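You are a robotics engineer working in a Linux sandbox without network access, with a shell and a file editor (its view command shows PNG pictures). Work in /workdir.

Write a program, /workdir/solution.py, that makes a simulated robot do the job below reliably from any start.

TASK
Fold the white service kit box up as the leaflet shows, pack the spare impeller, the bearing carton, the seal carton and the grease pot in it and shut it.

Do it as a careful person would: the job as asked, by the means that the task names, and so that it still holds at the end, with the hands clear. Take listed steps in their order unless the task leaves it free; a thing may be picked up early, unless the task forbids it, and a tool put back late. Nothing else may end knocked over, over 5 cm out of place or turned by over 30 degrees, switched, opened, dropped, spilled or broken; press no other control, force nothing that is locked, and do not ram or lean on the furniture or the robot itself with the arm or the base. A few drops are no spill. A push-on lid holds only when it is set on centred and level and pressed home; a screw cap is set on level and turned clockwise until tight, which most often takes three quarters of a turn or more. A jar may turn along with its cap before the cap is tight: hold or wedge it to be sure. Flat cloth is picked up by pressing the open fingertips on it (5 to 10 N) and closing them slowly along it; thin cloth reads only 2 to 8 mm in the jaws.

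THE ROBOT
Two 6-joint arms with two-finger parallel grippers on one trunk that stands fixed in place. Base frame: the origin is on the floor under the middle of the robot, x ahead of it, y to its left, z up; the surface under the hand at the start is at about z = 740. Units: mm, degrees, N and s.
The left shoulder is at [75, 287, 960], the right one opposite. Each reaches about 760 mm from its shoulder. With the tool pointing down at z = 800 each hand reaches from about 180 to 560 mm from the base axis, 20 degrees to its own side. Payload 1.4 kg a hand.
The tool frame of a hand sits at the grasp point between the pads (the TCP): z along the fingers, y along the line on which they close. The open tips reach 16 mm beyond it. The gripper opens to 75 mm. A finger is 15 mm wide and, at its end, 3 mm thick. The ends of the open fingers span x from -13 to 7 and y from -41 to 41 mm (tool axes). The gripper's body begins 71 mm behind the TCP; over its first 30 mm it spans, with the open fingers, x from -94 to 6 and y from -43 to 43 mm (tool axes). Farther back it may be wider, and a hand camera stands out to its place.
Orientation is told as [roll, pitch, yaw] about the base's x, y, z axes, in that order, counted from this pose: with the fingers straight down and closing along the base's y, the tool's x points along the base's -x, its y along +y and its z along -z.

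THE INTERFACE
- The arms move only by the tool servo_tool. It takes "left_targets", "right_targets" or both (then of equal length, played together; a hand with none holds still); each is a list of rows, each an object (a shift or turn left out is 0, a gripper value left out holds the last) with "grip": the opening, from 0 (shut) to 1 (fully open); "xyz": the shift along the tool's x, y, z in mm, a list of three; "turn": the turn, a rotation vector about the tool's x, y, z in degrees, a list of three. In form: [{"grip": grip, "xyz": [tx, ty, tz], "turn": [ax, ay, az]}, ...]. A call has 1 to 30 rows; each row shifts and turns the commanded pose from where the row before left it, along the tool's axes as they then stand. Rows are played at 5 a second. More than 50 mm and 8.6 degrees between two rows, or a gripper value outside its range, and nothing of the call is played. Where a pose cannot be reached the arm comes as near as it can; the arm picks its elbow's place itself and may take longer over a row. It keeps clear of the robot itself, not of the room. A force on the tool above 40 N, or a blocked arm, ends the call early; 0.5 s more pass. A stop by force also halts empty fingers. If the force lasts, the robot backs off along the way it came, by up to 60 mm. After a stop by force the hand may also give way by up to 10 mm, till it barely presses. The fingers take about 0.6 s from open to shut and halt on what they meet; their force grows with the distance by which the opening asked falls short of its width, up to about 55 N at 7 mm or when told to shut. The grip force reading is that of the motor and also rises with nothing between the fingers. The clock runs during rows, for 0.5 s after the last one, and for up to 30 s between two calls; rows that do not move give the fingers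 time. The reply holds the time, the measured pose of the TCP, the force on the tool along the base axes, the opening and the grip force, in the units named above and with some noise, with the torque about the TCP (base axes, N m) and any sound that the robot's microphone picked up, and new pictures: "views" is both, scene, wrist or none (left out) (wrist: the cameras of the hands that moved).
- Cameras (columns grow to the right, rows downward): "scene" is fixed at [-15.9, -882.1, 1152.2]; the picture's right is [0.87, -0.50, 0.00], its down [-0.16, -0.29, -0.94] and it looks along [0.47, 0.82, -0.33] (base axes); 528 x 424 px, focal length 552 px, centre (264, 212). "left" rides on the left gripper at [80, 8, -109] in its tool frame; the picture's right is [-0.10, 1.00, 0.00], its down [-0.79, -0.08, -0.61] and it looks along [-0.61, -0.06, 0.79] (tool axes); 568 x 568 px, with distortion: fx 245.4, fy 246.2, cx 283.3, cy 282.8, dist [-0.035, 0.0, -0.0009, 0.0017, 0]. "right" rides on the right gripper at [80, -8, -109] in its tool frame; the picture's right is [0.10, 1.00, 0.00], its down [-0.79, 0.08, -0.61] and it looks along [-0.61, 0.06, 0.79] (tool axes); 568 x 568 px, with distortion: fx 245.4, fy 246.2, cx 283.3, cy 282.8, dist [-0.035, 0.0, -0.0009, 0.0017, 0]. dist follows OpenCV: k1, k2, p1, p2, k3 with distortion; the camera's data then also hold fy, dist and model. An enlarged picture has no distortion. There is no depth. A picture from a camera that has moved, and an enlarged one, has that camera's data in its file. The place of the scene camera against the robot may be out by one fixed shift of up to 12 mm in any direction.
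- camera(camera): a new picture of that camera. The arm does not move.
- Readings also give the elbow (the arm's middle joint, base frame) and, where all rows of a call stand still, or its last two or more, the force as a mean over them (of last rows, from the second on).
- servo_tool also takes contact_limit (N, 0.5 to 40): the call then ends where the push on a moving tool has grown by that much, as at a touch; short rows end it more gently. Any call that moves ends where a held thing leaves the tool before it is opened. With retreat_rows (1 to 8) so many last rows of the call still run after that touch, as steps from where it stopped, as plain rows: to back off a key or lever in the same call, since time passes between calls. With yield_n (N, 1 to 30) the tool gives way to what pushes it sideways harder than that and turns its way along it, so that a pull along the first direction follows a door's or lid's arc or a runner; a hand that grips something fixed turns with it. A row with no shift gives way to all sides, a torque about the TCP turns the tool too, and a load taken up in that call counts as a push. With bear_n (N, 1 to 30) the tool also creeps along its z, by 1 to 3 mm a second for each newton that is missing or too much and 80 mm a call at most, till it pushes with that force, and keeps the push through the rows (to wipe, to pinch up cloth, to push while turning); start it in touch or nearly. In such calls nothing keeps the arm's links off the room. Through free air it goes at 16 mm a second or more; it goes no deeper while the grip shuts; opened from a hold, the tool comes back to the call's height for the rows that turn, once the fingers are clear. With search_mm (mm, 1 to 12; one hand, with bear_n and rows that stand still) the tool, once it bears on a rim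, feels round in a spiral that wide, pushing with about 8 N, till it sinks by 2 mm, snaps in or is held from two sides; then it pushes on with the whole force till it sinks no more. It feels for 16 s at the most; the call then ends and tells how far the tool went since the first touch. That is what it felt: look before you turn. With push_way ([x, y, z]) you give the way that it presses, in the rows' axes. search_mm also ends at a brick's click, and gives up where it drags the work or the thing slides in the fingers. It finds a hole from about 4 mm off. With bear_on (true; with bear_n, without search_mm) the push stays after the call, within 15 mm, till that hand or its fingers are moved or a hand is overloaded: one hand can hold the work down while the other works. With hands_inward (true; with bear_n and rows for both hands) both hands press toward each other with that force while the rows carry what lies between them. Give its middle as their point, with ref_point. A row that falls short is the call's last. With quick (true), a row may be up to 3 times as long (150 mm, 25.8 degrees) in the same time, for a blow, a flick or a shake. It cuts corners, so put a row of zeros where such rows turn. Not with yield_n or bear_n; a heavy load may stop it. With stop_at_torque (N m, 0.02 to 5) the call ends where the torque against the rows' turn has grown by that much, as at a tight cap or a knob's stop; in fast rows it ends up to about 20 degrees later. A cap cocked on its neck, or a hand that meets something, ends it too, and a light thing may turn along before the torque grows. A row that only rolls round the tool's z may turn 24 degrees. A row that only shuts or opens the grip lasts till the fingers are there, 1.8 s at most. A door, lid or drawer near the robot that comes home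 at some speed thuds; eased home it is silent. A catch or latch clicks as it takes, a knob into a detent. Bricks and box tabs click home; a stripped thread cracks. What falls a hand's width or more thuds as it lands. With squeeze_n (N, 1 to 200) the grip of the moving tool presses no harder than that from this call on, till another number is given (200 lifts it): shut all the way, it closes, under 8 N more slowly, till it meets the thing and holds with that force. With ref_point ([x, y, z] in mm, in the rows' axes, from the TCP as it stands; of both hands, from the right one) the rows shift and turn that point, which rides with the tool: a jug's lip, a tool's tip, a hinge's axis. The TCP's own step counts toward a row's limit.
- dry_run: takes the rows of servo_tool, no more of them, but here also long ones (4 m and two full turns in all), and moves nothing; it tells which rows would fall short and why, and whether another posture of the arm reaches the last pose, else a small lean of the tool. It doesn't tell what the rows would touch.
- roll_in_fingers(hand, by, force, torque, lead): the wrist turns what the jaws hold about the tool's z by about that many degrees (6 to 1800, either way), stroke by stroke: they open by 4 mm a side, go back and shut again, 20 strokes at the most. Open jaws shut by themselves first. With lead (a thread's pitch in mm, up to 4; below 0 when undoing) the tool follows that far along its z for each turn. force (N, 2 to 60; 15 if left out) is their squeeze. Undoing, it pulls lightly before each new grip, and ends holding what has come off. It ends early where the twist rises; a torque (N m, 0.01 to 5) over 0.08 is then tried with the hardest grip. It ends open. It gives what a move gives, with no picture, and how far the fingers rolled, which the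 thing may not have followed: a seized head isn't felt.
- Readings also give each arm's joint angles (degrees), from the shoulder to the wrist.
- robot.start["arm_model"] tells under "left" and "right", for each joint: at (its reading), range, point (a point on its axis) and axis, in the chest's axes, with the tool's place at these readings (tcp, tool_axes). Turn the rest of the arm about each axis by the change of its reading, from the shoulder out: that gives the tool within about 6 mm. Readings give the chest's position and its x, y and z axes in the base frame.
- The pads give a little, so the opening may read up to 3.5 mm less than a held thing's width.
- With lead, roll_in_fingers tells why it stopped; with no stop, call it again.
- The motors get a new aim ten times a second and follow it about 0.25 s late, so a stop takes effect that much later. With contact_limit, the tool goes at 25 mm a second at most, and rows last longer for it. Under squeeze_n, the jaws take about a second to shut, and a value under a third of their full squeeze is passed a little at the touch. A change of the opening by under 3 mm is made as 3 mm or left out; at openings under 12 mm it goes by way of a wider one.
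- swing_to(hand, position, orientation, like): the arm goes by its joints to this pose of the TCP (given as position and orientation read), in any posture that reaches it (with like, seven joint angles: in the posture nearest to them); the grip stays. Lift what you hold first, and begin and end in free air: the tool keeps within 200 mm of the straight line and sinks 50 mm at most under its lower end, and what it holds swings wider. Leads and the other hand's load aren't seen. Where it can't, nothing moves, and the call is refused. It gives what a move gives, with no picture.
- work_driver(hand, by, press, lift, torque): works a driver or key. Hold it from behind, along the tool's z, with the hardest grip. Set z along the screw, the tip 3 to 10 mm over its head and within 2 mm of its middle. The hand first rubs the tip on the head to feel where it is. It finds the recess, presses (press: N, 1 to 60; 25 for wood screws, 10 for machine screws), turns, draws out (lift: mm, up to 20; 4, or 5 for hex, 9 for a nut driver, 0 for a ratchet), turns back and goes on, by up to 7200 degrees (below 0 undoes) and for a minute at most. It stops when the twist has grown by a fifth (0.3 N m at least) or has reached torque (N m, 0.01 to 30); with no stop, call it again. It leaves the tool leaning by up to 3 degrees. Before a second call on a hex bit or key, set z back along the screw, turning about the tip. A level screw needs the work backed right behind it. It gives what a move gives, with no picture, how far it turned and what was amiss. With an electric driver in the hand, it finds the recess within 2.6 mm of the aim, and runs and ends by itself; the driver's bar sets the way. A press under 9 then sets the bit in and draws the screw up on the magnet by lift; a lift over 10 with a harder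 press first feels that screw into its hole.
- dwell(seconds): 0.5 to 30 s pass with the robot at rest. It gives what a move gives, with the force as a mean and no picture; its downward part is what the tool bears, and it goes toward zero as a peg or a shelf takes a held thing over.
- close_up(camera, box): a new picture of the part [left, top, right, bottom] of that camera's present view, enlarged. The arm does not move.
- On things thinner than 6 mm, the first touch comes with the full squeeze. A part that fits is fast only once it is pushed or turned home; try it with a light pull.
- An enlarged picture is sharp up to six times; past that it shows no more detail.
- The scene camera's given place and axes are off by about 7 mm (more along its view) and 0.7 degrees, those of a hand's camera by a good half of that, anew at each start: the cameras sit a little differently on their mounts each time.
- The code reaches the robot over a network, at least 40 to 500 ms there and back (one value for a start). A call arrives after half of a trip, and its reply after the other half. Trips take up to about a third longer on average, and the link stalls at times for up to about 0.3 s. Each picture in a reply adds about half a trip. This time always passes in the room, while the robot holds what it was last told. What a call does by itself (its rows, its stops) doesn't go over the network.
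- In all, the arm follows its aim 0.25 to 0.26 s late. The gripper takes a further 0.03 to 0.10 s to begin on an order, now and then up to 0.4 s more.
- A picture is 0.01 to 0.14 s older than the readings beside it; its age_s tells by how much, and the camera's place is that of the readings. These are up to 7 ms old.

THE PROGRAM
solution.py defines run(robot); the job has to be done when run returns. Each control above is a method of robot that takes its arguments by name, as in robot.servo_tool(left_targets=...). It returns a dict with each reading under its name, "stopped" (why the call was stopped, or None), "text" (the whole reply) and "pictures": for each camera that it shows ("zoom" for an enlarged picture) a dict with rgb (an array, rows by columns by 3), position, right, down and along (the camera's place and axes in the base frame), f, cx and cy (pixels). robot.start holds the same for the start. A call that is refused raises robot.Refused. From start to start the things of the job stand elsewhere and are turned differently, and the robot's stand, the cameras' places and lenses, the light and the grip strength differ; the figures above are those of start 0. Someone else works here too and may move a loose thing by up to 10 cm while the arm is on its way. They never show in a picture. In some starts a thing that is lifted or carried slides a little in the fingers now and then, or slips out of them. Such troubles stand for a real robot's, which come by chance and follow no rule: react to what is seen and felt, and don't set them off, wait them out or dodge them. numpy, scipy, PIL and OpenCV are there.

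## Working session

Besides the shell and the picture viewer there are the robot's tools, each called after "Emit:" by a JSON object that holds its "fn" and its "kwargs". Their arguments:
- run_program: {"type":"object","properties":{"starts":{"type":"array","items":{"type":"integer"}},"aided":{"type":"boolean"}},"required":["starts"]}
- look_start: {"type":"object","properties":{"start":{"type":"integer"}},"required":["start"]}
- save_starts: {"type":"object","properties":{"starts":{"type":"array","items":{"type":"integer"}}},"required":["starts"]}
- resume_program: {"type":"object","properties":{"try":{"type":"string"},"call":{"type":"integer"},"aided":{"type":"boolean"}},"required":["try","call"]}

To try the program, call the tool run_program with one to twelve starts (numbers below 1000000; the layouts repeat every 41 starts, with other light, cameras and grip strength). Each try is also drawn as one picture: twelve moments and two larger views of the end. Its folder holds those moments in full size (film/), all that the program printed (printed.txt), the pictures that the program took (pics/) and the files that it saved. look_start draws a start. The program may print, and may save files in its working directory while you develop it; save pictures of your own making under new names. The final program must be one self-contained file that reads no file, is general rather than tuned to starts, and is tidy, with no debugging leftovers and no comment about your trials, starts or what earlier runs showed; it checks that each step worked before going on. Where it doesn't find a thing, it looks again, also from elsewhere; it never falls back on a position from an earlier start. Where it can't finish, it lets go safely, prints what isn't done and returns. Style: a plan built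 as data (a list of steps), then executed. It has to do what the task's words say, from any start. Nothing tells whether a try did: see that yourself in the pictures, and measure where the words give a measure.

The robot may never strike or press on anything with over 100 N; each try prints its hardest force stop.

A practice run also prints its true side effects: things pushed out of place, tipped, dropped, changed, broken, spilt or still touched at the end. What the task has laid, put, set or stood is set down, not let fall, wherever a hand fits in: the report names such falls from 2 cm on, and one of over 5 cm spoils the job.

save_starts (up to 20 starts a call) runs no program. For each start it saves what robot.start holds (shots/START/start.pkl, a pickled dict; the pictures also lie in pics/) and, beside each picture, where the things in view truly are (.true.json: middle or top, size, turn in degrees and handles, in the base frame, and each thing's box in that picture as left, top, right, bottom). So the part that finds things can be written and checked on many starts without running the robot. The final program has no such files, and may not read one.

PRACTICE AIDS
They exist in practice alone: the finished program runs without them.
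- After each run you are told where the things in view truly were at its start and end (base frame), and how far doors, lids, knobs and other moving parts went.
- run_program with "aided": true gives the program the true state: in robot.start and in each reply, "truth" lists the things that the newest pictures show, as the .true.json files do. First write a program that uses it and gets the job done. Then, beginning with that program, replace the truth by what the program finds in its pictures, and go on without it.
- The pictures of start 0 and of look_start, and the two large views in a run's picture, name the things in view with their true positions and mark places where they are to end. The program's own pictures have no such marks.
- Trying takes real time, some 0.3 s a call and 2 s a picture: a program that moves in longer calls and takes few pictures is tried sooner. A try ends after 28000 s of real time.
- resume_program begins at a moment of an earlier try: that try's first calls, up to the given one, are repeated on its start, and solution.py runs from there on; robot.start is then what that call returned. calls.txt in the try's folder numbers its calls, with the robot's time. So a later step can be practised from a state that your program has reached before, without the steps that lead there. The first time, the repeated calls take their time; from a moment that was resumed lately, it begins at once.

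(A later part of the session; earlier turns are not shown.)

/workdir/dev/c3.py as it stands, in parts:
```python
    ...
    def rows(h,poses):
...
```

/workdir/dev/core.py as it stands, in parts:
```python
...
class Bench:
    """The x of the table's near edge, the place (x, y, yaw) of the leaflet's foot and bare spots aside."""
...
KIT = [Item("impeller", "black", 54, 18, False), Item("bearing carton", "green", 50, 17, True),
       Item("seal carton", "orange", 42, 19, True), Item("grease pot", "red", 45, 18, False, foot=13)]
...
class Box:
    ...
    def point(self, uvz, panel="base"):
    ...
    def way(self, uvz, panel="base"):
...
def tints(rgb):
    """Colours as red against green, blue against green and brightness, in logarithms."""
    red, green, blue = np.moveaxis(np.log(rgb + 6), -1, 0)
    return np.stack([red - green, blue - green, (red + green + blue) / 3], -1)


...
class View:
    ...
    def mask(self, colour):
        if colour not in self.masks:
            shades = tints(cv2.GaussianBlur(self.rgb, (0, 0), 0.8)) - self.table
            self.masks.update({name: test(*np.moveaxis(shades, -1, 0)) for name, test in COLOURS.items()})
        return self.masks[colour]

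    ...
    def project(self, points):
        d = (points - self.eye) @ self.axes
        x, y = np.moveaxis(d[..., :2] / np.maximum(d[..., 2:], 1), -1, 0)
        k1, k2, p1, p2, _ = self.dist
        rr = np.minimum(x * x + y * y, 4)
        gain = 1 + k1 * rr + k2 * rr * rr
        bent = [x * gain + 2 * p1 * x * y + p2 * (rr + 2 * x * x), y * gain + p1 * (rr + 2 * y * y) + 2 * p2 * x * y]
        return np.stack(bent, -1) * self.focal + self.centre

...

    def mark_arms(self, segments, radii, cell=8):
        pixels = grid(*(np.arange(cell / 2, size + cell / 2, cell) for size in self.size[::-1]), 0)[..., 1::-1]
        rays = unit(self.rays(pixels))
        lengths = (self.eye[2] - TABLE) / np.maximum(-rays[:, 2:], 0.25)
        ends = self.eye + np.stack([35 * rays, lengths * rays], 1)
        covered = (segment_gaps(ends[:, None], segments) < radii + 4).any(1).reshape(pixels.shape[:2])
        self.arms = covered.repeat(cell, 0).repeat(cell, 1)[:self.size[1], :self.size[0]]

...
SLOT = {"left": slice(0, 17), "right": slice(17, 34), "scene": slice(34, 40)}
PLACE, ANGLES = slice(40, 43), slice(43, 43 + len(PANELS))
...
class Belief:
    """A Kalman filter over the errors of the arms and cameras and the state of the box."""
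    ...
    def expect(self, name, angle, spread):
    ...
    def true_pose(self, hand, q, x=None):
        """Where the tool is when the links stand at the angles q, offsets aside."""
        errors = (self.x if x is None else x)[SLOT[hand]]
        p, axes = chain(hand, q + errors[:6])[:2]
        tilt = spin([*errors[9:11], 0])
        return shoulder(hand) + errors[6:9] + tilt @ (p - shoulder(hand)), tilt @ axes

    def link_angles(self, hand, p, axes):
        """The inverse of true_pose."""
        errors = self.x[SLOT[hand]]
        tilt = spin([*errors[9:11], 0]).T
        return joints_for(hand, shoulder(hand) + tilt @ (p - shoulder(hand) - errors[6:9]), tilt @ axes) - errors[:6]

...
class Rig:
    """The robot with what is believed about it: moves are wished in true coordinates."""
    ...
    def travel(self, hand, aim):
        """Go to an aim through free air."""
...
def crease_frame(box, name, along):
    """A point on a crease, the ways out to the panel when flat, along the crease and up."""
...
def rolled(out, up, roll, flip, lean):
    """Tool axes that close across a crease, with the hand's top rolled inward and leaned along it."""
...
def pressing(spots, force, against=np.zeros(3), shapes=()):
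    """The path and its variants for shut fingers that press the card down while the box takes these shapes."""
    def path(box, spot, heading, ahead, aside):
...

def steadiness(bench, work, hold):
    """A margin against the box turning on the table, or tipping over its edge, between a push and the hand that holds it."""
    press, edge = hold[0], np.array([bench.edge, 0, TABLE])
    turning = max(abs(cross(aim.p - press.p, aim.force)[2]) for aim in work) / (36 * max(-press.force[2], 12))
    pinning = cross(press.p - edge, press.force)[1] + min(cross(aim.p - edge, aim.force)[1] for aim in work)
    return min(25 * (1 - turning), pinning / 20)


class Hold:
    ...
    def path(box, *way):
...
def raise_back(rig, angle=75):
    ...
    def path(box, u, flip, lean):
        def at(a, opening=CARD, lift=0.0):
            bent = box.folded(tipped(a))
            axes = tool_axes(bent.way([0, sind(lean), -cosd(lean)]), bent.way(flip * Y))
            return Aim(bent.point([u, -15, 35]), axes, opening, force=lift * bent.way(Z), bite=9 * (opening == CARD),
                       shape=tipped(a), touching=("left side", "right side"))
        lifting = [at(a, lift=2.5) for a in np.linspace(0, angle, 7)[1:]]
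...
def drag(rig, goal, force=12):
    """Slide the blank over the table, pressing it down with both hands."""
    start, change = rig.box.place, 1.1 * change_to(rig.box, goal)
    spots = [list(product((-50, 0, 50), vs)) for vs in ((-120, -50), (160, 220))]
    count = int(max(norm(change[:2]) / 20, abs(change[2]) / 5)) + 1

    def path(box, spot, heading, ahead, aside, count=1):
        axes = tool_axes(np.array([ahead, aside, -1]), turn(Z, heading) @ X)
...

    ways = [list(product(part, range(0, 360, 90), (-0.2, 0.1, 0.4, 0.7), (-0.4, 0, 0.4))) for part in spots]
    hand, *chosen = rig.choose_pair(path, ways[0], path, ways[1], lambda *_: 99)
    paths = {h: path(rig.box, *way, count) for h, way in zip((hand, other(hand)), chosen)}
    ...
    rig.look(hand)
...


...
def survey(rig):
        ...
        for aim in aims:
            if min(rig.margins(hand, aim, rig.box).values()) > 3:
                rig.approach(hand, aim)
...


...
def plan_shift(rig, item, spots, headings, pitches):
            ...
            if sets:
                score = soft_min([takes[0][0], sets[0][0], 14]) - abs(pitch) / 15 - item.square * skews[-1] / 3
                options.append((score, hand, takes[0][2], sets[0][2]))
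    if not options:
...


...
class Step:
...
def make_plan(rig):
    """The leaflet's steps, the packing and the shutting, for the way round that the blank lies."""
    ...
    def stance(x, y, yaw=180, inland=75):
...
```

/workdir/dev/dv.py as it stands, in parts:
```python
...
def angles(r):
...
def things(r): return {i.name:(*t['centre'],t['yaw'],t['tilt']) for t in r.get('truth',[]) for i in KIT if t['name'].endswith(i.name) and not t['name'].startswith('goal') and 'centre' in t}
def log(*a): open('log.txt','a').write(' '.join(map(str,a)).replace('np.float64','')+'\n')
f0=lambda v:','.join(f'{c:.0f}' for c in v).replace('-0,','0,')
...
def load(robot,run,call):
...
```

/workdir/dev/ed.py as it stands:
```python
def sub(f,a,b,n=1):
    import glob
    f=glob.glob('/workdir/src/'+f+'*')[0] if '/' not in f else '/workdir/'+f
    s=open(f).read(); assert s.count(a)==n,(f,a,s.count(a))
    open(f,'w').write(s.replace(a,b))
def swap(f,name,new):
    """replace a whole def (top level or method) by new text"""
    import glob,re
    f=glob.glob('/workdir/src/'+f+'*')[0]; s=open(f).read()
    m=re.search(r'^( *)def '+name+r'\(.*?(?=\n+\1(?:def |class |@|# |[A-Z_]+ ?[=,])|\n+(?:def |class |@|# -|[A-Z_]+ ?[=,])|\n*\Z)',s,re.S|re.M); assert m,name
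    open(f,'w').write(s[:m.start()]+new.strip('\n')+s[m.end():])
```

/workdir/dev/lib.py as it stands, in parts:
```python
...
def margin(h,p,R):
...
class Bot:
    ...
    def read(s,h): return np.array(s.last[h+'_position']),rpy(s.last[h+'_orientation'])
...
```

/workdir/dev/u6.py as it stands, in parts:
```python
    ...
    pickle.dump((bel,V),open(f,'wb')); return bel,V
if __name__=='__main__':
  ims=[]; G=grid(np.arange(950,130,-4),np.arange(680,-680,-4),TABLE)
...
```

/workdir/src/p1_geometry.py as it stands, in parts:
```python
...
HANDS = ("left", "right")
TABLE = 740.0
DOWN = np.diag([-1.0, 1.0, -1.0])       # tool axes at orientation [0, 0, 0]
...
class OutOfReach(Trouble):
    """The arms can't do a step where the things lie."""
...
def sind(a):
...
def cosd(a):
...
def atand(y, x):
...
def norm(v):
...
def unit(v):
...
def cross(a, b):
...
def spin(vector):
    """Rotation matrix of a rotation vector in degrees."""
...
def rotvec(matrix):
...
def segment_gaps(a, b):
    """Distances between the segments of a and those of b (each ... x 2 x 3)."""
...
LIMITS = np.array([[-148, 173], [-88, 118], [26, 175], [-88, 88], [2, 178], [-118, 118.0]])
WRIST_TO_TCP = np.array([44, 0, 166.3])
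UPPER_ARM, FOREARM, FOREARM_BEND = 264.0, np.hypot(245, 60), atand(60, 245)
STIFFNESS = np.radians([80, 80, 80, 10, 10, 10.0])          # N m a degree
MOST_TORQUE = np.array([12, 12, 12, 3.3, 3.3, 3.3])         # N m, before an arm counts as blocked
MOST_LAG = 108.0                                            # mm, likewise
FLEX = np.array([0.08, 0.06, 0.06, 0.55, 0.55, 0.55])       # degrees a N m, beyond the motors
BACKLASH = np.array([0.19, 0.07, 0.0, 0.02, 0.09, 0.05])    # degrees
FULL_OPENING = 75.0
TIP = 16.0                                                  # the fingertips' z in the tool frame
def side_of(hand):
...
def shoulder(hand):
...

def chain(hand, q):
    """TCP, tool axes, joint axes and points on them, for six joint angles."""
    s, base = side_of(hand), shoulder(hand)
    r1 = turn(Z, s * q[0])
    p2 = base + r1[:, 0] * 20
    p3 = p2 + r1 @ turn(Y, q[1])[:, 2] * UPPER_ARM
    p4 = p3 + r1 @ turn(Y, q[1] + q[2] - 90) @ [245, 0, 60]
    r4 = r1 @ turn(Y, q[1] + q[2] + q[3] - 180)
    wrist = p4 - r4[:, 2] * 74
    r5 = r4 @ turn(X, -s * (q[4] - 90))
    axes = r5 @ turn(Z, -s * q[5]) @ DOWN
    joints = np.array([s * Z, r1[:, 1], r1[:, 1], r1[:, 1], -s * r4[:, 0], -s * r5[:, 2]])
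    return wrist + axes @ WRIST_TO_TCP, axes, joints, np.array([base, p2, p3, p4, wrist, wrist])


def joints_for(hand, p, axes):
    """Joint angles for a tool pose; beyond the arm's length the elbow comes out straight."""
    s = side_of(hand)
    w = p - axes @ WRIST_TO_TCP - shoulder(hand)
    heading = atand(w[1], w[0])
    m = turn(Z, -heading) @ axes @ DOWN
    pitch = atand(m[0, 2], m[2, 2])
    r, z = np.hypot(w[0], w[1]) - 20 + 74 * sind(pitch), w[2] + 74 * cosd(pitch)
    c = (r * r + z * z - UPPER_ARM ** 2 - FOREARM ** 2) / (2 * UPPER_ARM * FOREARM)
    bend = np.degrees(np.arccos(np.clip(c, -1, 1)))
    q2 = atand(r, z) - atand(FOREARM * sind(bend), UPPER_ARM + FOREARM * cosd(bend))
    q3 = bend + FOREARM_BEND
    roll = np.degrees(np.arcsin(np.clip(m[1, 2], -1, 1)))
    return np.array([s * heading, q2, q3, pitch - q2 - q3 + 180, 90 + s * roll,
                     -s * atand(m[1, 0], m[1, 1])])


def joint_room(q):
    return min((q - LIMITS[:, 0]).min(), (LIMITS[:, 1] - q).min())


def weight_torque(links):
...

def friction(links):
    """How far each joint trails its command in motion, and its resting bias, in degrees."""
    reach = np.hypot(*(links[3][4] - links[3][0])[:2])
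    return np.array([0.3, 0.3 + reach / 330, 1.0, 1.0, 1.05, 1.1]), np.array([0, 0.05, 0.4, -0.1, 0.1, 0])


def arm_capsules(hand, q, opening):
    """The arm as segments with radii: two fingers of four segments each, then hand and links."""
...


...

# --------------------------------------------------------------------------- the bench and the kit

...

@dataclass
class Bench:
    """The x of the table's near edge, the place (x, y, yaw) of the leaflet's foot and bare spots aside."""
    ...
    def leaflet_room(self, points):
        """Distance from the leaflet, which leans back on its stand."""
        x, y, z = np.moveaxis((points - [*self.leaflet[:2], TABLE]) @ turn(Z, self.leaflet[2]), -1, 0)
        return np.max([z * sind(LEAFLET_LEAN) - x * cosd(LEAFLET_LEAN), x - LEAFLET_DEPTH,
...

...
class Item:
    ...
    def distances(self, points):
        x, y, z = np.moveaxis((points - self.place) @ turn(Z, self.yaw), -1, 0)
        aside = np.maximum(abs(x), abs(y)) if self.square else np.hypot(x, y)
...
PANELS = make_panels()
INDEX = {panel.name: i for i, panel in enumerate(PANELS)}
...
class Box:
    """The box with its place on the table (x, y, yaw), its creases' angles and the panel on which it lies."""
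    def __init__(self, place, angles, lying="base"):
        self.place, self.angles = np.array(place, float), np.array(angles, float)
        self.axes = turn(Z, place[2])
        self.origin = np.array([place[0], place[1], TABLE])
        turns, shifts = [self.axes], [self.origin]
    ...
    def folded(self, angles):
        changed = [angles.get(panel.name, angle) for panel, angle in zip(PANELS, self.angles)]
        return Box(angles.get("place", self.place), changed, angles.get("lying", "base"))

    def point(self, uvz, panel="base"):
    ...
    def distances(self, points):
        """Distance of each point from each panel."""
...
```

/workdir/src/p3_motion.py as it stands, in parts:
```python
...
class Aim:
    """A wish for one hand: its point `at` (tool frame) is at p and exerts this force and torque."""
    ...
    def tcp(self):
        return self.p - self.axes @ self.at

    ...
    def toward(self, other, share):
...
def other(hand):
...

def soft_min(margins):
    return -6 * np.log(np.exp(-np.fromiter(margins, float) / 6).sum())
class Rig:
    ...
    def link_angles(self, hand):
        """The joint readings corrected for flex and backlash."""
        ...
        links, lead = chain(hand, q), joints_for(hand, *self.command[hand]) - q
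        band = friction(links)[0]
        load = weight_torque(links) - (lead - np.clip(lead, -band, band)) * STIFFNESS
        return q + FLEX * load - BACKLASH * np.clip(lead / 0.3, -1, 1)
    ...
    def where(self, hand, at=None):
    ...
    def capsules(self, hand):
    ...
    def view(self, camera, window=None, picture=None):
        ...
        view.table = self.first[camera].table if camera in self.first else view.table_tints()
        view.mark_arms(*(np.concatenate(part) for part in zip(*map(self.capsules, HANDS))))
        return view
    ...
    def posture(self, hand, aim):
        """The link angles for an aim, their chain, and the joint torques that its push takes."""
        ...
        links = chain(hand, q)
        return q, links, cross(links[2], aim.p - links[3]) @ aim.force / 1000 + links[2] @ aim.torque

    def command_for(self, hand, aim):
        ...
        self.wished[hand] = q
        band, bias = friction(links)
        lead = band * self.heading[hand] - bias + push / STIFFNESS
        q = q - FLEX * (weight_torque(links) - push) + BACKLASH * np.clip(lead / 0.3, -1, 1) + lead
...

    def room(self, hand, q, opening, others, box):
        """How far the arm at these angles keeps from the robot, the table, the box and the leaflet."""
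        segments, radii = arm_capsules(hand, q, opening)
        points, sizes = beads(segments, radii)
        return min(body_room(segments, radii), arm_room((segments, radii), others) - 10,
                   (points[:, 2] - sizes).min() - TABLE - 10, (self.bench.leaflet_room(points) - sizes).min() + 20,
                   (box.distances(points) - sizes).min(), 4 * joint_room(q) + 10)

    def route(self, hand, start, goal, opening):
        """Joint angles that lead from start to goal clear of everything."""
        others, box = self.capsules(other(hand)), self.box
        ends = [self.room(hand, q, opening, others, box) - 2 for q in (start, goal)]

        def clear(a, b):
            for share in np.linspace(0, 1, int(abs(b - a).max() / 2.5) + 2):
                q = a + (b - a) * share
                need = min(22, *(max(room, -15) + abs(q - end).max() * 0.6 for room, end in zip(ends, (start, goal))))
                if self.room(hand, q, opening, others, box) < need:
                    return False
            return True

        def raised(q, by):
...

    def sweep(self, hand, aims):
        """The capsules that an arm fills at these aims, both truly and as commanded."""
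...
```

```bash
cd /workdir && cp -r src dev/src_ctx7a && cat dev/off.py | head -40 && python3 - <<'E'
import sys; sys.path.insert(0,'dev')
from ed import *
swap('p1','turn','''
def apply(matrices, vectors):
    return (matrices @ np.asarray(vectors)[..., None])[..., 0]


def parts(v):
    """The components along an array's last axis."""
    return np.moveaxis(v, -1, 0)


def turn(axis, degrees):
    """Rotation matrices about a unit axis."""
    x, y, z = axis
    c, s = cosd(degrees)[..., None, None], sind(degrees)[..., None, None]
    return c * np.eye(3) + s * np.array([[0, -z, y], [z, 0, -x], [-y, x, 0]]) + (1 - c) * np.outer(axis, axis)
''')
swap('p1','chain','''
def chain(hand, q):
    """TCP, tool axes, joint axes and points on them, for sets of six joint angles."""
    s, (q1, q2, q3, q4, q5, q6) = side_of(hand), parts(q)
    r1 = turn(Z, s * q1)
    p2 = shoulder(hand) + r1 @ [20, 0, 0]
    p3 = p2 + r1 @ turn(Y, q2) @ [0, 0, UPPER_ARM]
    p4 = p3 + r1 @ turn(Y, q2 + q3 - 90) @ [245, 0, 60]
    r4 = r1 @ turn(Y, q2 + q3 + q4 - 180)
    wrist = p4 - r4 @ [0, 0, 74]
    r5 = r4 @ turn(X, -s * (q5 - 90))
    axes = r5 @ turn(Z, -s * q6) @ DOWN
    joints = np.stack([s * r1 @ Z, r1 @ Y, r1 @ Y, r1 @ Y, -s * r4 @ X, -s * r5 @ Z], -2)
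    return wrist + axes @ WRIST_TO_TCP, axes, joints, np.stack([shoulder(hand) + 0 * p2, p2, p3, p4, wrist, wrist], -2)
''')
swap('p1','joints_for','''
def joints_for(hand, p, axes):
    """Joint angles for tool poses; beyond the arm's length the elbow comes out straight."""
    s, (x, y, z) = side_of(hand), parts(p - axes @ WRIST_TO_TCP - shoulder(hand))
    heading = atand(y, x)
    m = turn(Z, -heading) @ axes @ DOWN
    pitch = atand(m[..., 0, 2], m[..., 2, 2])
    r, z = np.hypot(x, y) - 20 + 74 * sind(pitch), z + 74 * cosd(pitch)
    c = (r * r + z * z - UPPER_ARM ** 2 - FOREARM ** 2) / (2 * UPPER_ARM * FOREARM)
    bend = np.degrees(np.arccos(np.clip(c, -1, 1)))
    q2 = atand(r, z) - atand(FOREARM * sind(bend), UPPER_ARM + FOREARM * cosd(bend))
    q3 = bend + FOREARM_BEND
    roll = np.degrees(np.arcsin(np.clip(m[..., 1, 2], -1, 1)))
    return np.stack([s * heading, q2, q3, pitch - q2 - q3 + 180, 90 + s * roll, -s * atand(m[..., 1, 0], m[..., 1, 1])], -1)
''')
swap('p1','joint_room','''
def joint_room(q):
    return np.minimum(q - LIMITS[:, 0], LIMITS[:, 1] - q).min(-1)
''')
swap('p1','friction','''
def friction(links):
    """How far each joint trails its command in motion, in degrees."""
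    reach = norm((links[3][..., 4, :] - links[3][..., 0, :])[..., :2])
    return np.array([0.3, 0.3, 1.0, 1.0, 1.05, 1.1]) + reach[..., None] * np.eye(6)[1] / 330
''')
sub('p1','FULL_OPENING = 75.0','RESTING_BIAS = np.array([0, 0.05, 0.4, -0.1, 0.1, 0])       # degrees\nFULL_OPENING = 75.0')
s=open('src/p1_geometry.py').read()
a=s.index('def arm_capsules'); b=s.index('# --------------------------------------------------------------------------- the bench')
s=s[:a]+'''FINGER = [((3, 2, 14), (0, 7, -45), 4), ((-3, 2, 14), (-36, 4, -17), 3), ((-36, 4, -17), (-88, 6, -42), 6), ((-8, 4, -5), (-25, 9, -45), 7)]
PALM = [((-5, -42, -68), (-5, 42, -68), 12), ((-45, -42, -68), (-45, 42, -68), 12), ((-84, -42, -62), (-84, 42, -62), 10),
        ((-46, 0, -110), (-43, 0, -180), 30), ((0, 0, -105), (86, 0, -118), 8), ((86, -8, -116), (86, 8, -116), 14)]
JAW = np.repeat([-1, 1, 0], [len(FINGER), len(FINGER), len(PALM)])      # the side to which each part of the hand opens
HAND_SEGMENTS = np.array([part[:2] for part in FINGER * 2 + PALM], float) * np.where(JAW[:, None, None] < 0, [1, -1, 1], 1)
RADII = np.array([part[2] for part in FINGER * 2 + PALM] + [31, 48, 26, 32.0])
BEAD_SHARES = np.linspace(0, 1, 5)
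BEAD_RADII, ON_FINGER = RADII.repeat(len(BEAD_SHARES)), (np.arange(len(RADII)) < 2 * len(FINGER)).repeat(len(BEAD_SHARES))


def arm_capsules(hand, q, opening):
    """The arm as segments, to be taken with RADII: fingers, palm, wrist motors, forearm and upper arm."""
    p, axes, joints, at = chain(hand, q)
    local = HAND_SEGMENTS + np.multiply.outer(np.multiply.outer(opening / 2, JAW), [Y, Y])
    segments = local @ axes.swapaxes(-1, -2)[..., None, :, :] + p[..., None, None, :]
    _, upper, elbow, knuckle, wrist, _ = np.moveaxis(at, -2, 0)
    motor, up = wrist - 68 * side_of(hand) * joints[..., 4, :], unit(knuckle - wrist)
    links = np.stack([motor - 10 * up, motor + 27 * up, knuckle, knuckle, knuckle, elbow, elbow, upper], -2)
    return np.concatenate([segments, links.reshape(*links.shape[:-2], 4, 2, 3)], -3)


def body_room(segments):
    """Clearance from the robot's own platform and trunk."""
    x, y, z = parts(segments[..., :-2, :, :])
    platform = np.hypot(np.maximum(x - 172, 0), np.maximum(z - 868, 0))
    shoulders = np.hypot(x - 70, abs(y) - 300) - 62
    return (np.min([platform, shoulders, x - 105], 0) - RADII[:-2, None]).min((-1, -2))


def arm_gaps(a, b, first=0):
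    """Clearances between two arms, from their capsule `first` on."""
    gaps = segment_gaps(a[..., first:, None, :, :], b[..., None, first:, :, :]) - RADII[first:, None] - RADII[first:]
    return gaps.min((-1, -2))


def arm_room(a, b):
    """The least clearance between any pose of one arm and any of the other."""
    (a, radii_a), (b, radii_b) = ((s.reshape(-1, 2, 3), np.resize(RADII, s.size // 6)) for s in (a, b))
    apart = cdist(a.mean(1), b.mean(1)) - radii_a[:, None] - radii_b
    i, k = np.nonzero(apart - norm(a[:, 1] - a[:, 0])[:, None] / 2 - norm(b[:, 1] - b[:, 0]) / 2 <= apart.min() + 1e-6)
    return (segment_gaps(a[i], b[k]) - radii_a[i] - radii_b[k]).min()


def beads(segments):
    """Capsules as rows of balls, to be taken with BEAD_RADII."""
    points = segments[..., :1, :] + np.diff(segments, axis=-2) * BEAD_SHARES[:, None]
    return points.reshape(*segments.shape[:-3], -1, 3)


'''+s[b:]
s=s.replace('np.moveaxis((points - [*self.leaflet[:2], TABLE]) @ turn(Z, self.leaflet[2]), -1, 0)','parts((points - [*self.leaflet[:2], TABLE]) @ turn(Z, self.leaflet[2]))').replace('np.moveaxis((points - self.place) @ turn(Z, self.yaw), -1, 0)','parts((points - self.place) @ turn(Z, self.yaw))')
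s=s.replace('''        changed = [angles.get(panel.name, angle) for panel, angle in zip(PANELS, self.angles)]
        return Box(angles.get("place", self.place), changed, angles.get("lying", "base"))
''','''        """The box with other angles at these creases; "place" and "lying" may be given too."""
        key = tuple(angles.items())
        if key not in self.variants:
            changed = [angles.get(panel.name, angle) for panel, angle in zip(PANELS, self.angles)]
            self.variants[key] = Box(angles.get("place", self.place), changed, angles.get("lying", "base"))
        return self.variants[key]
''').replace('''        self.axes = turn(Z, place[2])
''','''        self.axes, self.variants = turn(Z, place[2]), {}
''')
s=s.rstrip('\n')+'''

    def clearances(self, points, radii, ignored):
        """How far balls keep from the panels, but for those that each one may ignore; far ones count as 25 mm off."""
        corners, radii = self.corners(), np.broadcast_to(radii, points.shape[:-1])
        near = np.maximum(corners.min(0) - points, points - corners.max(0)).max(-1) < radii + 25
        gaps = np.full(near.shape, 25.0)
        gaps[near] = np.where(np.broadcast_to(ignored, (*near.shape, len(PANELS)))[near].T, 25, self.distances(points[near]) - radii[near]).min(0)
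        return np.minimum(gaps, 25)
'''
open('src/p1_geometry.py','w').write(s)
sub('p2','def mark_arms(self, segments, radii, cell=8):','def mark_arms(self, segments, cell=8):')
sub('p2','(segment_gaps(ends[:, None], segments) < radii + 4).any(1)','(segment_gaps(ends[:, None, None], segments) < RADII + 4).any((1, 2))')
sub('p2','''tilt = spin([*errors[9:11], 0]).T
        return joints_for(hand, shoulder(hand) + tilt @ (p - shoulder(hand) - errors[6:9]), tilt @ axes) - errors[:6]''','''tilt = spin([*errors[9:11], 0])
        return joints_for(hand, shoulder(hand) + (p - shoulder(hand) - errors[6:9]) @ tilt, tilt.T @ axes) - errors[:6]''')
sub('p2','np.moveaxis(np.log(rgb + 6), -1, 0)','parts(np.log(rgb + 6))'); sub('p2','np.moveaxis(shades, -1, 0)','parts(shades)'); sub('p2','np.moveaxis(d[..., :2] / np.maximum(d[..., 2:], 1), -1, 0)','parts(d[..., :2] / np.maximum(d[..., 2:], 1))')
sub('p3','return self.p - self.axes @ self.at','return self.p - apply(self.axes, self.at)')
swap('p3','soft_min','''
def stacked(aims):
    """Many aims as one, with arrays for its numbers."""
    return Aim(*(np.array([getattr(aim, name) for aim in aims], float) for name in ("p", "axes", "opening", "at", "force", "torque")))


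def soft_min(margins):
    return -6 * np.log(sum(np.exp(-np.maximum(margin, -600) / 6) for margin in margins))


@dataclass
class Option:
    """One way to make a move, with a score that grows with its margins."""
    score: float
    hand: str
    way: tuple
    aims: list
''')
sub('p3','band = friction(links)[0]\n','band = friction(links)\n')
sub('p3','view.mark_arms(*(np.concatenate(part) for part in zip(*map(self.capsules, HANDS))))','view.mark_arms(np.array([self.capsules(hand) for hand in HANDS]))')
sub('p3','cross(links[2], aim.p - links[3]) @ aim.force / 1000 + links[2] @ aim.torque','apply(cross(links[2], aim.p[..., None, :] - links[3]), aim.force) / 1000 + apply(links[2], aim.torque)')
sub('p3','''        band, bias = friction(links)
        lead = band * self.heading[hand] - bias + push / STIFFNESS''','''        lead = friction(links) * self.heading[hand] - RESTING_BIAS + push / STIFFNESS''')
swap('p3','room','''
    def room(self, hand, q, opening, others, box):
        """How far the arm at these sets of angles keeps from the robot, the table, the box and the leaflet."""
        segments = arm_capsules(hand, q, opening)
        points = beads(segments)
        balls = np.min([points[..., 2] - BEAD_RADII - TABLE - 10, self.bench.leaflet_room(points) - BEAD_RADII + 20,
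                        box.clearances(points, BEAD_RADII, False)], 0)
        return np.min([body_room(segments), arm_gaps(segments, others) - 10, balls.min(-1), 4 * joint_room(q) + 10], 0)
''')
sub('p3','''        ends = [self.room(hand, q, opening, others, box) - 2 for q in (start, goal)]

        def clear(a, b):
            for share in np.linspace(0, 1, int(abs(b - a).max() / 2.5) + 2):
                q = a + (b - a) * share
                need = min(22, *(max(room, -15) + abs(q - end).max() * 0.6 for room, end in zip(ends, (start, goal))))
                if self.room(hand, q, opening, others, box) < need:
                    return False
            return True
''','''        ends = np.array([start, goal])
        at_ends = np.maximum(self.room(hand, ends, opening, others, box) - 2, -15)

        def clear(a, b):
            q = np.linspace(a, b, int(abs(b - a).max() / 2.5) + 2)
            need = (at_ends + abs(q[:, None] - ends).max(2) * 0.6).min(1)
            return (self.room(hand, q, opening, others, box) >= np.minimum(need, 22)).all()
''')
s=open('src/p3_motion.py').read()
a=s.index('    def sweep(')
s=s[:a]+'''    def filled(self, hand, aim):
        """The capsules that an arm fills at these aims, both truly and as commanded."""
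        q, links, push = self.posture(hand, aim)
        commanded = q + push * (FLEX + 1 / STIFFNESS) + friction(links) * np.tanh(2 * push)
        return arm_capsules(hand, np.array([q + self.belief.x[SLOT[hand]][:6], commanded]), aim.opening), commanded

    def sweep(self, hand, aims):
        """The capsules that an arm fills on its way through these aims."""
        steps = aims[:1]
        for a, b in zip(aims, aims[1:]):
            count = int(max(norm(b.tcp - a.tcp) / 30, norm(rotvec(a.axes.T @ b.axes)) / 13)) + 1
            steps += [a.toward(b, k / count) for k in range(1, count + 1)]
        return self.filled(hand, stacked(steps))[0]

    def margins(self, hand, aims, box):
        """By how much each aim keeps from each limit, in about comparable units."""
        aim = stacked(aims)
        q, links, push = self.posture(hand, aim)
        segments, commanded = self.filled(hand, aim)
        points = beads(segments[0])
        shaft = apply(points - aim.tcp[:, None], aim.axes[..., 2]) < -12
        card, things, groups = np.zeros(len(aims)), np.full(len(aims), np.inf), {}
        for k, one in enumerate(aims):
            groups.setdefault((tuple(one.shape.items()), one.touching, one.item), []).append(k)
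        for (shape, touching, item), group in groups.items():
            bent, ignored = box.folded(dict(shape)), ON_FINGER[:, None] & np.isin(list(INDEX), touching)
            card[group] = np.where(shaft[group], bent.clearances(points[group], BEAD_RADII, ignored), np.inf).min(1)
            if item:
                rest = [thing.distances(points[group]) - BEAD_RADII for thing in self.items if thing.name != item.name and thing.place is not None]
                things[group] = np.min([bent.clearances(points[group], BEAD_RADII, np.arange(len(PANELS)) == 0) + 6, *rest], (0, 2))
        return {
            "joints": np.minimum(joint_room(q), joint_room(commanded)),
            "load": 40 * (1 - abs(push) / MOST_TORQUE).min(1),
            "lag": (MOST_LAG - norm(chain(hand, commanded)[0] - links[0])) / 2,
            "body": body_room(segments).min(0) / 1.5,
            "leaflet": (self.bench.leaflet_room(points) - BEAD_RADII).min(1) / 1.5,
            "table": 2 * (np.where(shaft, points[..., 2] - BEAD_RADII, np.inf).min(1) - TABLE),
            "edge": np.where(aim.force[:, 2] < -9, (aim.p[:, 0] - self.bench.edge - 15) / 1.5, np.inf),
            "card": 6 + 2 * card,
            "things": 3 + things}

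    def rank(self, path, ways, hands=HANDS):
        """The feasible ways to call path(box, *way), as options with the best first."""
        box, options = self.box, []
        paths = [(way, path(box, *way)) for way in ways]
        if not paths:
            return []
        whole = stacked([aim for _, aims in paths for aim in aims])
        for hand in hands:
            reach = joint_room(self.belief.link_angles(hand, whole.tcp, whole.axes)).reshape(len(paths), -1).min(1)
            chosen = [entry for entry, room in zip(paths, reach) if room > 0]
            for first in range(0, len(chosen), 100):
                batch = chosen[first:first + 100]
                margins = self.margins(hand, [aim for _, aims in batch for aim in aims], box)
                least = np.reshape(list(margins.values()), (len(margins), len(batch), -1)).min(2)
                options += [Option(score, hand, *entry) for score, worst, entry in zip(soft_min(least), least.min(0), batch) if worst > 0]
        return sorted(options, key=lambda option: -option.score)

    def choose(self, path, ways):
        """The hand and the way that suit a one-handed move best."""
        options = self.rank(path, ways)
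        if not options:
            raise OutOfReach("neither arm can do that where things lie")
        return options[0].hand, options[0].way

    def choose_pair(self, path, ways, helping, helps, margin):
        """The best hand and way for a move, and the best way for the other hand to help."""
        options, best = self.rank(path, ways), (-np.inf,)
        for hand in HANDS:
            workers = [option for option in options if option.hand == hand][:24]
            helpers = self.rank(helping, helps, [other(hand)]) if workers else []
            if not helpers:
                continue
            holds, scores = stacked([helper.aims[0] for helper in helpers]), np.array([helper.score for helper in helpers])
            posts, sweeps = self.filled(other(hand), holds)[0][1], {}
            for worker in workers:
                sweep, joint = self.sweep(hand, worker.aims), margin(stacked(worker.aims), holds)
                hopeful = np.flatnonzero((joint > 0) & (soft_min([worker.score, scores, joint]) > best[0] + 0.3))
                nearest = sweep[1, np.argsort(norm(sweep[1, :, 0, 0] - holds.p.mean(0)))[[0, sweep.shape[1] // 3]]]
                gaps = arm_gaps(posts[hopeful, None], nearest, 2 * len(FINGER)).min(1) - LEAST_GAP
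                bounds = soft_min([worker.score, scores[hopeful], joint[hopeful], gaps / 2])
                for bound, k in sorted(zip(bounds[gaps > 0], hopeful[gaps > 0]), reverse=True)[:40]:
                    if bound < best[0] + 0.3:
                        break
                    if k not in sweeps:
                        sweeps[k] = self.sweep(other(hand), helpers[k].aims[:None if helping is path else 2])
                    gap = arm_room(sweep, sweeps[k]) - LEAST_GAP
                    if gap > 0:
                        best = max(best, (soft_min([worker.score, scores[k], joint[k], gap / 2]), hand, worker.way, helpers[k].way))
        if len(best) == 1:
            raise OutOfReach("the arms can't do that together where the box lies")
        return best[1:]
'''
s=s.replace("helpers[k].aims[:None if helping is path else 2]","helpers[k].aims")
s=s.replace("options, best = self.rank(path, ways), (-np.inf,)","options, helps, best = self.rank(path, ways), list(helps), (-np.inf,)")
s=s.replace("@dataclass\nclass Aim:","LEAST_GAP = 8.0     # mm between the two arms\n\n\n@dataclass\nclass Aim:")
open('src/p3_motion.py','w').write(s)
swap('p4','steadiness','''
def steadiness(bench, work, holds):
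    """For each hold, a margin against the work turning the box on the table or tipping it over the table's edge."""
    edge = np.array([bench.edge, 0, TABLE])
    turning = abs(cross(work.p - holds.p[:, None], work.force)[..., 2]).max(1) / (36 * np.maximum(-holds.force[:, 2], 12))
    pinning = cross(holds.p - edge, holds.force)[:, 1] + cross(work.p - edge, work.force)[:, 1].min()
    return np.minimum(25 * (1 - turning), pinning / 20)
''')
sub('p4','lambda *_: 99)','lambda work, holds: 99 + 0 * holds.opening)')
sub('p5','if min(rig.margins(hand, aim, rig.box).values()) > 3:','if min(rig.margins(hand, [aim], rig.box).values()) > 3:')
sub('p5','soft_min([takes[0][0], sets[0][0], 14])','soft_min([takes[0].score, sets[0].score, 14])')
sub('p5','takes[0][2], sets[0][2]','takes[0].way, sets[0].way')
E
python3 dev/build.py
```

```text
"""offline rig for feasibility scans"""
import sys; sys.path.insert(0,'/workdir/dev')
from core import *
import core,pickle,time
np.set_printoptions(precision=1,suppress=True,linewidth=170)
class Done(Exception): pass
class FakeRobot:
    start=pickle.load(open('/workdir/shots/0/start.pkl','rb'))
class OffRig(Rig):
    def choose(s,path,ways,hands=HANDS):
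        b=s.rank(path,ways,hands); raise Done((b[0][0],b[0][1],b[0][2],b[0][4]) if b else None)
    def choose_pair(s,path,ways,helping,helps,m):
        try: h,w,hp=Rig.choose_pair(s,path,ways,helping,helps,m)
        except Trouble: raise Done(None)
        a=s.rank(path,[w],[h])[0]; b=s.rank(helping,[hp],[other(h)])[0]; gap=arm_room(s.sweep(h,a[3]),s.sweep(other(h),b[3]))
        raise Done((soft_min([a[0],b[0],gap/2]),h,(w,hp),{**a[4],**{'H'+k:v for k,v in b[4].items()},'gap':gap/2,'twist':m(a[3],b[3])}))
def probe(place,angles,f,*args):
    rig=OffRig(FakeRobot); rig.belief.x[PLACE]=place
    for k,v in angles.items(): rig.belief.expect(k,v,1)
    try: f(rig,*args)
    except Done as d: return d.args[0]
def brief(r):
    if r is None: return 'X'
    k=min(r[3],key=r[3].get); return f'{r[1][0]}{r[3][k]:.0f}{k[:3]}'
def diag(place,angles,f,*args):
    """best way with negative margins allowed, and where it is worst"""
    class D(OffRig):
        def one(s,path,ways,hands):
            out=[]
            for hand in hands:
                best=None
                for w in ways:
                    aims=path(s.box,*w); ms=[s.margins(hand,a,s.box.folded(a.shape)) for a in aims]
                    least={}
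                    for i,m in enumerate(ms):
                        for k,v in m.items():
                            if v<least.get(k,(99,))[0]: least[k]=(round(v),i)
                    sc=soft_min(v[0] for v in least.values())
                    if best is None or sc>best[0]: best=(round(sc),hand[0],tuple(round(c) if np.isscalar(c) and abs(c)>=1 else c for c in w),{k:v for k,v in least.items() if v[0]<10})
                out.append(best)
```

```bash
cd /workdir/dev && cat > off2.py <<'E'
"""offline feasibility scans"""
import sys; sys.path.insert(0,'/workdir/dev')
from core import *
import core,pickle,time
np.set_printoptions(precision=1,suppress=True,linewidth=170)
class Done(Exception): pass
class FakeRobot:
    start=pickle.load(open('/workdir/shots/0/start.pkl','rb'))
def least(s,hand,aims): return {k:float(v.min()) for k,v in s.margins(hand,aims,s.box).items()}
class OffRig(Rig):
    def choose(s,path,ways):
        b=s.rank(path,ways); raise Done((b[0].score,b[0].hand,b[0].way,least(s,b[0].hand,b[0].aims)) if b else None)
    def choose_pair(s,path,ways,helping,helps,m):
        try: h,w,hp=Rig.choose_pair(s,path,ways,helping,helps,m)
        except Trouble: raise Done(None)
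        a=path(s.box,*w); b=helping(s.box,*hp); gap=arm_room(s.sweep(h,a),s.sweep(other(h),b))-LEAST_GAP
        d={**least(s,h,a),**{'H'+k:v for k,v in least(s,other(h),b).items()},'gap':gap/2,'twist':float(m(stacked(a),stacked(b[:1]))[0])}
        raise Done((soft_min(d.values()),h,(w,hp),d))
def mk(edge=187,leaf=(720,0,0),place=(400,0,180),cls=OffRig):
    rig=mk.base.get(cls) or mk.base.setdefault(cls,cls(FakeRobot)); rig=copy(rig); rig.belief=Belief(); rig.items=deepcopy(KIT)
    rig.bench=Bench(edge,np.array(leaf,float)); rig.belief.x[PLACE]=place; return rig
mk.base={}
def walk(rig):
    for st in make_plan(rig):
        yield st
        for k,v in st.likely.items(): rig.belief.expect(k,v,1)
def pr(rig,st,place):
    r=copy(rig); r.belief=deepcopy(rig.belief); r.belief.x[PLACE]=place
    try: st.action(r,*st.arguments)
    except Done as d: return d.args[0]
def br(r):
    if r is None: return 'X'.ljust(8)
    k=min(r[3],key=r[3].get); return f'{r[1][0]}{r[3][k]:.0f}{k[:4]}'.ljust(8)
def full(r):
    return 'X' if r is None else re.sub(r'(\d)\.\d+',r'\1',f'{r[0]} {r[1]} {r[2]} '.replace('np.float64','').replace('np.int64','')+' '.join(f'{k}{v:.0f}' for k,v in r[3].items() if v<12))
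class Dg(OffRig):
    def one(s,path,ways,hands):
        out=[]
        for hand in hands:
            best=None
            for w in ways:
                m=s.margins(hand,path(s.box,*w),s.box); sc=soft_min(v.min() for v in m.values())
                if best is None or sc>best[0]: best=(round(sc),hand[0],w,{k:(round(v.min()),int(v.argmin())) for k,v in m.items() if v.min()<10})
            out.append(best)
        return out
    def choose(s,path,ways): raise Done(s.one(path,list(ways),HANDS))
    def choose_pair(s,path,ways,helping,helps,m): raise Done(s.one(path,list(ways),HANDS)+['H']+s.one(helping,list(helps)[::3],HANDS))
def dg(place,angles,f,*a,**k):
    rig=mk(place=place,cls=Dg,**k)
    for n,v in angles.items(): rig.belief.expect(n,v,1)
    try: f(rig,*a)
    except Done as d: print(place,str(d.args[0]).replace('np.float64',''))
def pb(place,angles,f,*a,**k):
    rig=mk(place=place,**k)
    for n,v in angles.items(): rig.belief.expect(n,v,1)
    try: f(rig,*a)
    except Done as d: return d.args[0]
if __name__=='__main__':
    rig=mk(edge=int(sys.argv[2]) if len(sys.argv)>2 else 187); which=eval(sys.argv[1])
    for i,st in enumerate(walk(rig)):
        if st.stance is None or i not in which: continue
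        t0=time.time(); print(i,st.name[:24].ljust(24),*[br(pr(rig,st,np.add(st.stance,(dx,0,0)))) for dx in (-40,-20,0,20,40,75)],st.stance[0],f'{(time.time()-t0)/6:.1f}s',flush=True)
E
export OMP_NUM_THREADS=1; (python3 off2.py 'range(0,20,2)' > /tmp/a &  python3 off2.py 'range(1,20,2)' > /tmp/b; wait); sort -n /tmp/a /tmp/b
python3 - <<'E'
from dv import *
class R: start={}; Refused=None
rig=load(R,'075_start0',105); B=rig.box
p,ways=pressing([],21,2.8*B.way(-X)); hold=p(B,(33.4,29.9),90,0.4,0)
hinge,out,_,up=crease_frame(B,'left side',49.7)
w=Aim(B.point([-153,47,45]),rolled(out,up,-3,1,0)@turn(Z,-12),75,np.array([.5,37.5,6]))
a=rig.filled('right',stacked([w]))[0][:,0]; b=rig.filled('left',stacked([hold[1]]))[0][:,0]
g=segment_gaps(a[1][:,None],b[1][None])-RADII[:,None]-RADII
for k in np.argsort(g.ravel())[:5]: print(np.unravel_index(k,g.shape),g.ravel()[k].round())
for z in (138,100,70):
    b=rig.filled('left',stacked([replace(hold[1],p=B.point([69-(138-z)*.43,-42+(138-z)*.86,z]))]))[0][:,0]; g=segment_gaps(a[1][:,None],b[1][None])-RADII[:,None]-RADII
    print(z,[(int(k//18),int(k%18),round(g.ravel()[k])) for k in np.argsort(g.ravel())[:3]])
E
```

```text
0 lift the far side        l0gap    l4gap    l3gap    l3gap    l1twis   X        372 0.5s
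1 fold the far side up     r1twis   r1twis   l1twis   l1card   l1card   X        372 1.4s
2 lift the near side       l14load  l14load  l12load  l12load  l12load  l11load  420 0.0s
3 fold the near side up    X        X        r3Hlag   r3twis   r4twis   r4twis   420 2.2s
4 fold the left front ear  l25join  l21join  l20Hlag  l17join  l9join   X        385 0.4s
5 fold the right front ear l16gap   l21Hlag  l15join  l17join  l19join  l21Hlag  385 0.4s
6 fold the left back ear i r19join  r14join  r10join  X        X        X        385 0.2s
7 fold the right back ear  r14join  r16join  r18join  r14join  r10join  r13join  385 0.8s
8 lift the front wall      l17gap   l14gap   l14gap   l13gap   l13gap   l13gap   385 0.4s
9 roll the front wall into l3card   l9Hlag   l8Hlag   l6Hlag   l4Hlag   l4Hlag   385 0.3s
10 lift the back wall       l11gap   l10gap   l8gap    l7gap    l7gap    l9join   385 0.4s
11 fold the back wall up    r7gap    r6gap    r7gap    r7gap    r7gap    r5Hcar   385 0.5s
12 fold the right wing in   r7body   r7body   r9card   r9card   r9join   r6join   415 0.4s
13 fold the left wing in    r9card   r9card   r9card   r9join   r5join   X        415 0.3s
14 fold the flap in         r6gap    r7join   r5join   r8join   r7join   r7join   382 0.6s
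19 shut the lid             r14gap   r14gap   r14gap   r13lag   r12lag   r9lag    382 0.3s
(np.int64(16), np.int64(14)) 34.0
(np.int64(17), np.int64(14)) 36.0
(np.int64(17), np.int64(15)) 76.0
(np.int64(16), np.int64(15)) 78.0
(np.int64(17), np.int64(16)) 98.0
138 [(16, 14, 82), (17, 14, 89), (16, 10, 122)]
100 [(16, 14, 51), (17, 14, 61), (13, 8, 113)]
70 [(16, 14, 30), (17, 14, 42), (16, 15, 83)]
```

```bash
cd /workdir/dev && python3 - <<'E'
from dv import *
class R: start={}; Refused=None
rig=load(R,'075_start0',105); B=rig.box
p,ways=pressing([],21,2.8*B.way(-X)); hold=p(B,(33.4,29.9),90,0.4,0)
hinge,out,_,up=crease_frame(B,'left side',49.7)
w=Aim(B.point([-154,49.7,50]),rolled(out,up,-3,1,0)@turn(Z,-12),75,np.array([.5,37.5,6]))
qa=rig.filled('right',stacked([w]))[1][0]; a=arm_capsules('right',qa,75); print(qa); print(a[14:].reshape(4,6))
Rig.capsules=lambda s,h: a
def go(s,hand,*aims,**k):
    for i,aim in enumerate(aims):
        q=rig.filled(hand,stacked([aim]))[1][0]; b=arm_capsules(hand,q,0); g=segment_gaps(a[:,None],b[None])-RADII[:,None]-RADII
        if i>len(aims)-9: print(i,f0(B.local(aim.p)),q,[(int(k//18),int(k%18),round(g.ravel()[k])) for k in np.argsort(g.ravel())[:3]],b[14].ravel())
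Rig.go=go
rig.travel('left',hold[1])
E
grep -E "^(ODD )?(108|109) " ../runs/075_start0/log.txt | cut -c1-300; sed -n 1,30p col3.py | cut -c1-200
```

```text
[ 29.1  67.7  42.   72.9  89.9 102.7]
[[ 565.9  -18.   946.7  567.4  -17.1  983.7]
 [ 509.9  -49.1 1033.8  509.9  -49.1 1033.8]
 [ 509.9  -49.1 1033.8  290.8 -171.3 1060.1]
 [ 290.8 -171.3 1060.1   77.5 -290.3  960. ]]
20 28,-66,115 [ 48.9  20.7 109.8  45.7 105.9 -54.7] [(16, 14, 66), (13, 8, 82), (13, 9, 91)] [ 330.7  -10.5 1014.3  329.1   -8.7 1051.2]
21 42,-55,105 [ 53.8  22.2 111.5  44.5 109.1 -55.8] [(16, 14, 64), (17, 14, 82), (13, 8, 98)] [ 301.6  -29.9  996.6  300.9  -28.9 1033.5]
22 43,-42,97 [ 54.8  24.  110.5  42.2 109.  -51.3] [(16, 14, 57), (17, 14, 73), (13, 8, 99)] [ 300.   -40.8  992.   298.8  -39.1 1029. ]
23 44,-28,89 [ 55.9  25.9 109.5  39.9 108.8 -46.8] [(16, 14, 51), (17, 14, 64), (13, 8, 101)] [ 298.   -51.7  987.3  296.3  -49.1 1024.2]
24 46,-14,80 [ 57.   27.7 108.5  37.6 108.6 -42.4] [(16, 14, 46), (17, 14, 57), (16, 15, 95)] [ 295.6  -62.4  982.4  293.4  -59.  1019.2]
25 48,1,72 [ 58.   29.5 107.5  35.3 108.4 -37.9] [(16, 14, 42), (17, 14, 49), (16, 15, 90)] [ 292.8  -72.9  977.4  290.2  -68.7 1014. ]
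26 51,15,63 [ 59.1  31.3 106.5  33.  108.3 -33.5] [(16, 14, 39), (17, 14, 43), (17, 15, 84)] [ 289.5  -83.3  972.2  286.5  -78.2 1008.7]
27 54,29,54 [ 60.1  33.1 105.5  30.7 108.1 -29. ] [(16, 14, 37), (17, 14, 39), (17, 15, 78)] [ 285.8  -93.4  966.8  282.4  -87.5 1003.2]
ODD 108 None ['left hand out of reach, approached as far as the arm can: row 27 (row 27: the arm would meet the other arm; short by 12.0 mm and 3.0 degrees)']
108 travel l@69,-42,138 e0,0,0 r0,0,0 F1,1,-1 w0/42
ODD 109 stopped in row 1 (left hand): the arm was blocked (arm near the other arm); the commanded pose is now the measured one ['left hand out of reach, approached as far as the arm can: row 1 (row 1: the arm would meet the other arm; short by 12.0 mm and 3.0 degrees)', 'right hand out of reach, app
109 let_go l@67,-44,136 e0,0,0 r0,0,0 F-1,1,1 w0/42 r@-118,56,38 e0,0,0 r0,0,0 F-1,0,-0 w75/0
from col import *
import re
from scipy.optimize import least_squares
def frames(h,q):
    p,R,A,P=fk(h,q,True); s=sgn(h); R4=np.c_[-s*A[4],A[1],np.cross(-s*A[4],A[1])]; x=unit(P[3]-P[2]); R3=np.c_[x,A[1],np.cross(x,A[1])]
    return [(p,R),(P[4],R4),(P[3],R3)]
S=[]
for W,t in pickle.load(open('../runs/018_start9/col.pkl','rb')):
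    m=re.findall(r'row (\d+): ([^;]*);',t); w=W['left']; qr=ik('right',*W['right'][0])
    if not m: S.append((frames('left',ik('left',*w[-1])),frames('right',qr),0)); continue
    k,why=min((int(a),b) for a,b in m)
    if k>5 and 'other arm' in why: S.append((frames('left',ik('left',(w[k-1][0]+w[k-2][0])/2,w[k-1][1])),frames('right',qr),1))
FR=[0,0,0,0,0,0,1,1,2]
C0=np.array([[0,0,12,-5,0,-50,8],[0,0,12,-80,0,-45,8],[-10,-25,-70,-10,25,-70,15],[-75,-25,-70,-75,25,-70,15],[-44,0,-100,-44,0,-170,30],[0,0,-100,85,0,-115,12],[45,0,0,70,0,0,35],[0,-10,74,0,10,74,35
O=np.array([[[a[f][0] for f in FR] for a in s[:2]] for s in S]); RR=np.array([[[a[f][1] for f in FR] for a in s[:2]] for s in S]); hit=np.array([s[2] for s in S])>0
def gaps(C):
    E=O[:,:,:,None]+np.einsum('nhcij,cej->nhcei',RR,C[:,:6].reshape(-1,2,3)); A,B=E[:,0],E[:,1]
    a0,a1,b0,b1=A[:,:,None,0],A[:,:,None,1],B[:,None,:,0],B[:,None,:,1]; d1=a1-a0; d2=b1-b0; r=a0-b0
    a=(d1*d1).sum(-1)+1e-9; e=(d2*d2).sum(-1)+1e-9; f=(d2*r).sum(-1); c=(d1*r).sum(-1); b=(d1*d2).sum(-1)
    s=np.clip((b*f-c*e)/(a*e-b*b+1e-6),0,1); t=np.clip((b*s+f)/e,0,1); s=np.clip((b*t-c)/a,0,1)
    return (np.linalg.norm(r+d1*s[...,None]-d2*t[...,None],axis=-1)-C[:,6,None]-C[:,6]).reshape(len(S),-1)
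def f(x):
    g=gaps(x.reshape(-1,7)).min(1); return np.r_[np.where(hit,g,np.minimum(g,0)),(x-C0.ravel())*.15]
best=None
for x5 in (1,-1):
    C0[6,[0,3]]=45*x5,70*x5; o=least_squares(f,C0.ravel(),loss='soft_l1',f_scale=4,max_nfev=40); C=o.x.reshape(-1,7); G=gaps(C); g=G.min(1)
    print(o.cost,np.percentile(g[hit],[0,10,50,90,100]),g[~hit].min()); print(C.round()); print(np.bincount(np.r_[G[hit].argmin(1)//9,G[hit].argmin(1)%9]))
```

```bash
cd /workdir && cat > dev/col4.py <<'E'
from dv import *
def gen():
    rnd=np.random.default_rng(1); out=[]
    posts=[(29,62,44,73,90,103),(45,50,70,55,70,0),(35,30,100,50,100,-60),(55,55,60,50,110,40),(20,45,75,60,60,-20),(50,20,120,35,90,80)]
    for qr in posts:
        qr=np.array(qr,float); A=arm_capsules('right',qr,75); probes=[]
        while len(probes)<45:
            q=rnd.uniform([25,0,40,0,45,-110],[80,70,140,85,135,110],(400,6)); S=arm_capsules('left',q,0)
            g=segment_gaps(S[:,:,None],A[None,None])-RADII[:,None]-RADII; gm=g.min((1,2)); arm=g.reshape(400,-1).argmin(1)
            ok=(gm>-25)&(gm<-8)&((arm%18>=15)|(arm//18>=16))&(S[...,2].min((1,2))>760)&(body_room(S)>15)
            for qq in q[ok][:3]:
                d=np.r_[-1,rnd.normal(size=5)*.5]; path=qq+np.linspace(20,0,27)[:,None]*d; Sp=arm_capsules('left',path,0); gp=arm_gaps(Sp,A)
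                if gp[0]>70 and joint_room(path).min()>2 and body_room(Sp).min()>12: probes.append(path)
        out.append((qr,probes[:45]))
    pickle.dump(out,open('/workdir/dev/col4.pkl','wb'))
def run(robot):
    from scipy.spatial.transform import Rotation
    res=[]; r=robot.start
    def rd(h): return np.array(r[h+'_position']),Rotation.from_euler('xyz',r[h+'_orientation'],degrees=True).as_matrix()@DOWN
    def sw(h,q):
        p,R=chain(h,np.array(q,float))[:2]; return robot.swing_to(hand=h,position=p.tolist(),orientation=Rotation.from_matrix(R@DOWN).as_euler('xyz',degrees=True).tolist()),(p,R)
    r,cmd=sw('left',(5,20,90,65,90,0))
    for qr,probes in pickle.load(open('/workdir/dev/col4.pkl','rb')):
        try: r,_=sw('right',qr)
        except robot.Refused as e: log(e); continue
        for path in probes:
            p,R=cmd; rows=[]
            for q in path:
                p2,R2=chain('left',q)[:2]; rows.append({'xyz':(R.T@(p2-p)).tolist(),'turn':rotvec(R.T@R2).tolist(),'grip':0}); p,R=p2,R2
            try: t=robot.dry_run(left_targets=rows)['text']
            except robot.Refused as e: t='REF '+str(e)
            res.append((qr,joints_for('right',*rd('right')),path,t))
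    pickle.dump(res,open('col.pkl','wb'))
if __name__=='__main__': gen(); print([chain('right',q)[0].round() for q,_ in pickle.load(open('/workdir/dev/col4.pkl','rb'))])
E
cd dev && python3 col4.py && cd .. && cat > solution.py <<'E'
import sys; sys.path.insert(0,'/workdir/dev')
from col4 import run
E
(for i in $(seq 40); do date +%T; top -bn1 | sed -n '3p;8,10p' | cut -c1-90; sleep 10; done > /tmp/top.log 2>&1 &)
```

```text
[array([493., -11., 834.]), array([331.,  52., 826.]), array([ 390., -150.,  846.]), array([379., 103., 822.]), array([419., -95., 851.]), array([237., -22., 819.])]
```

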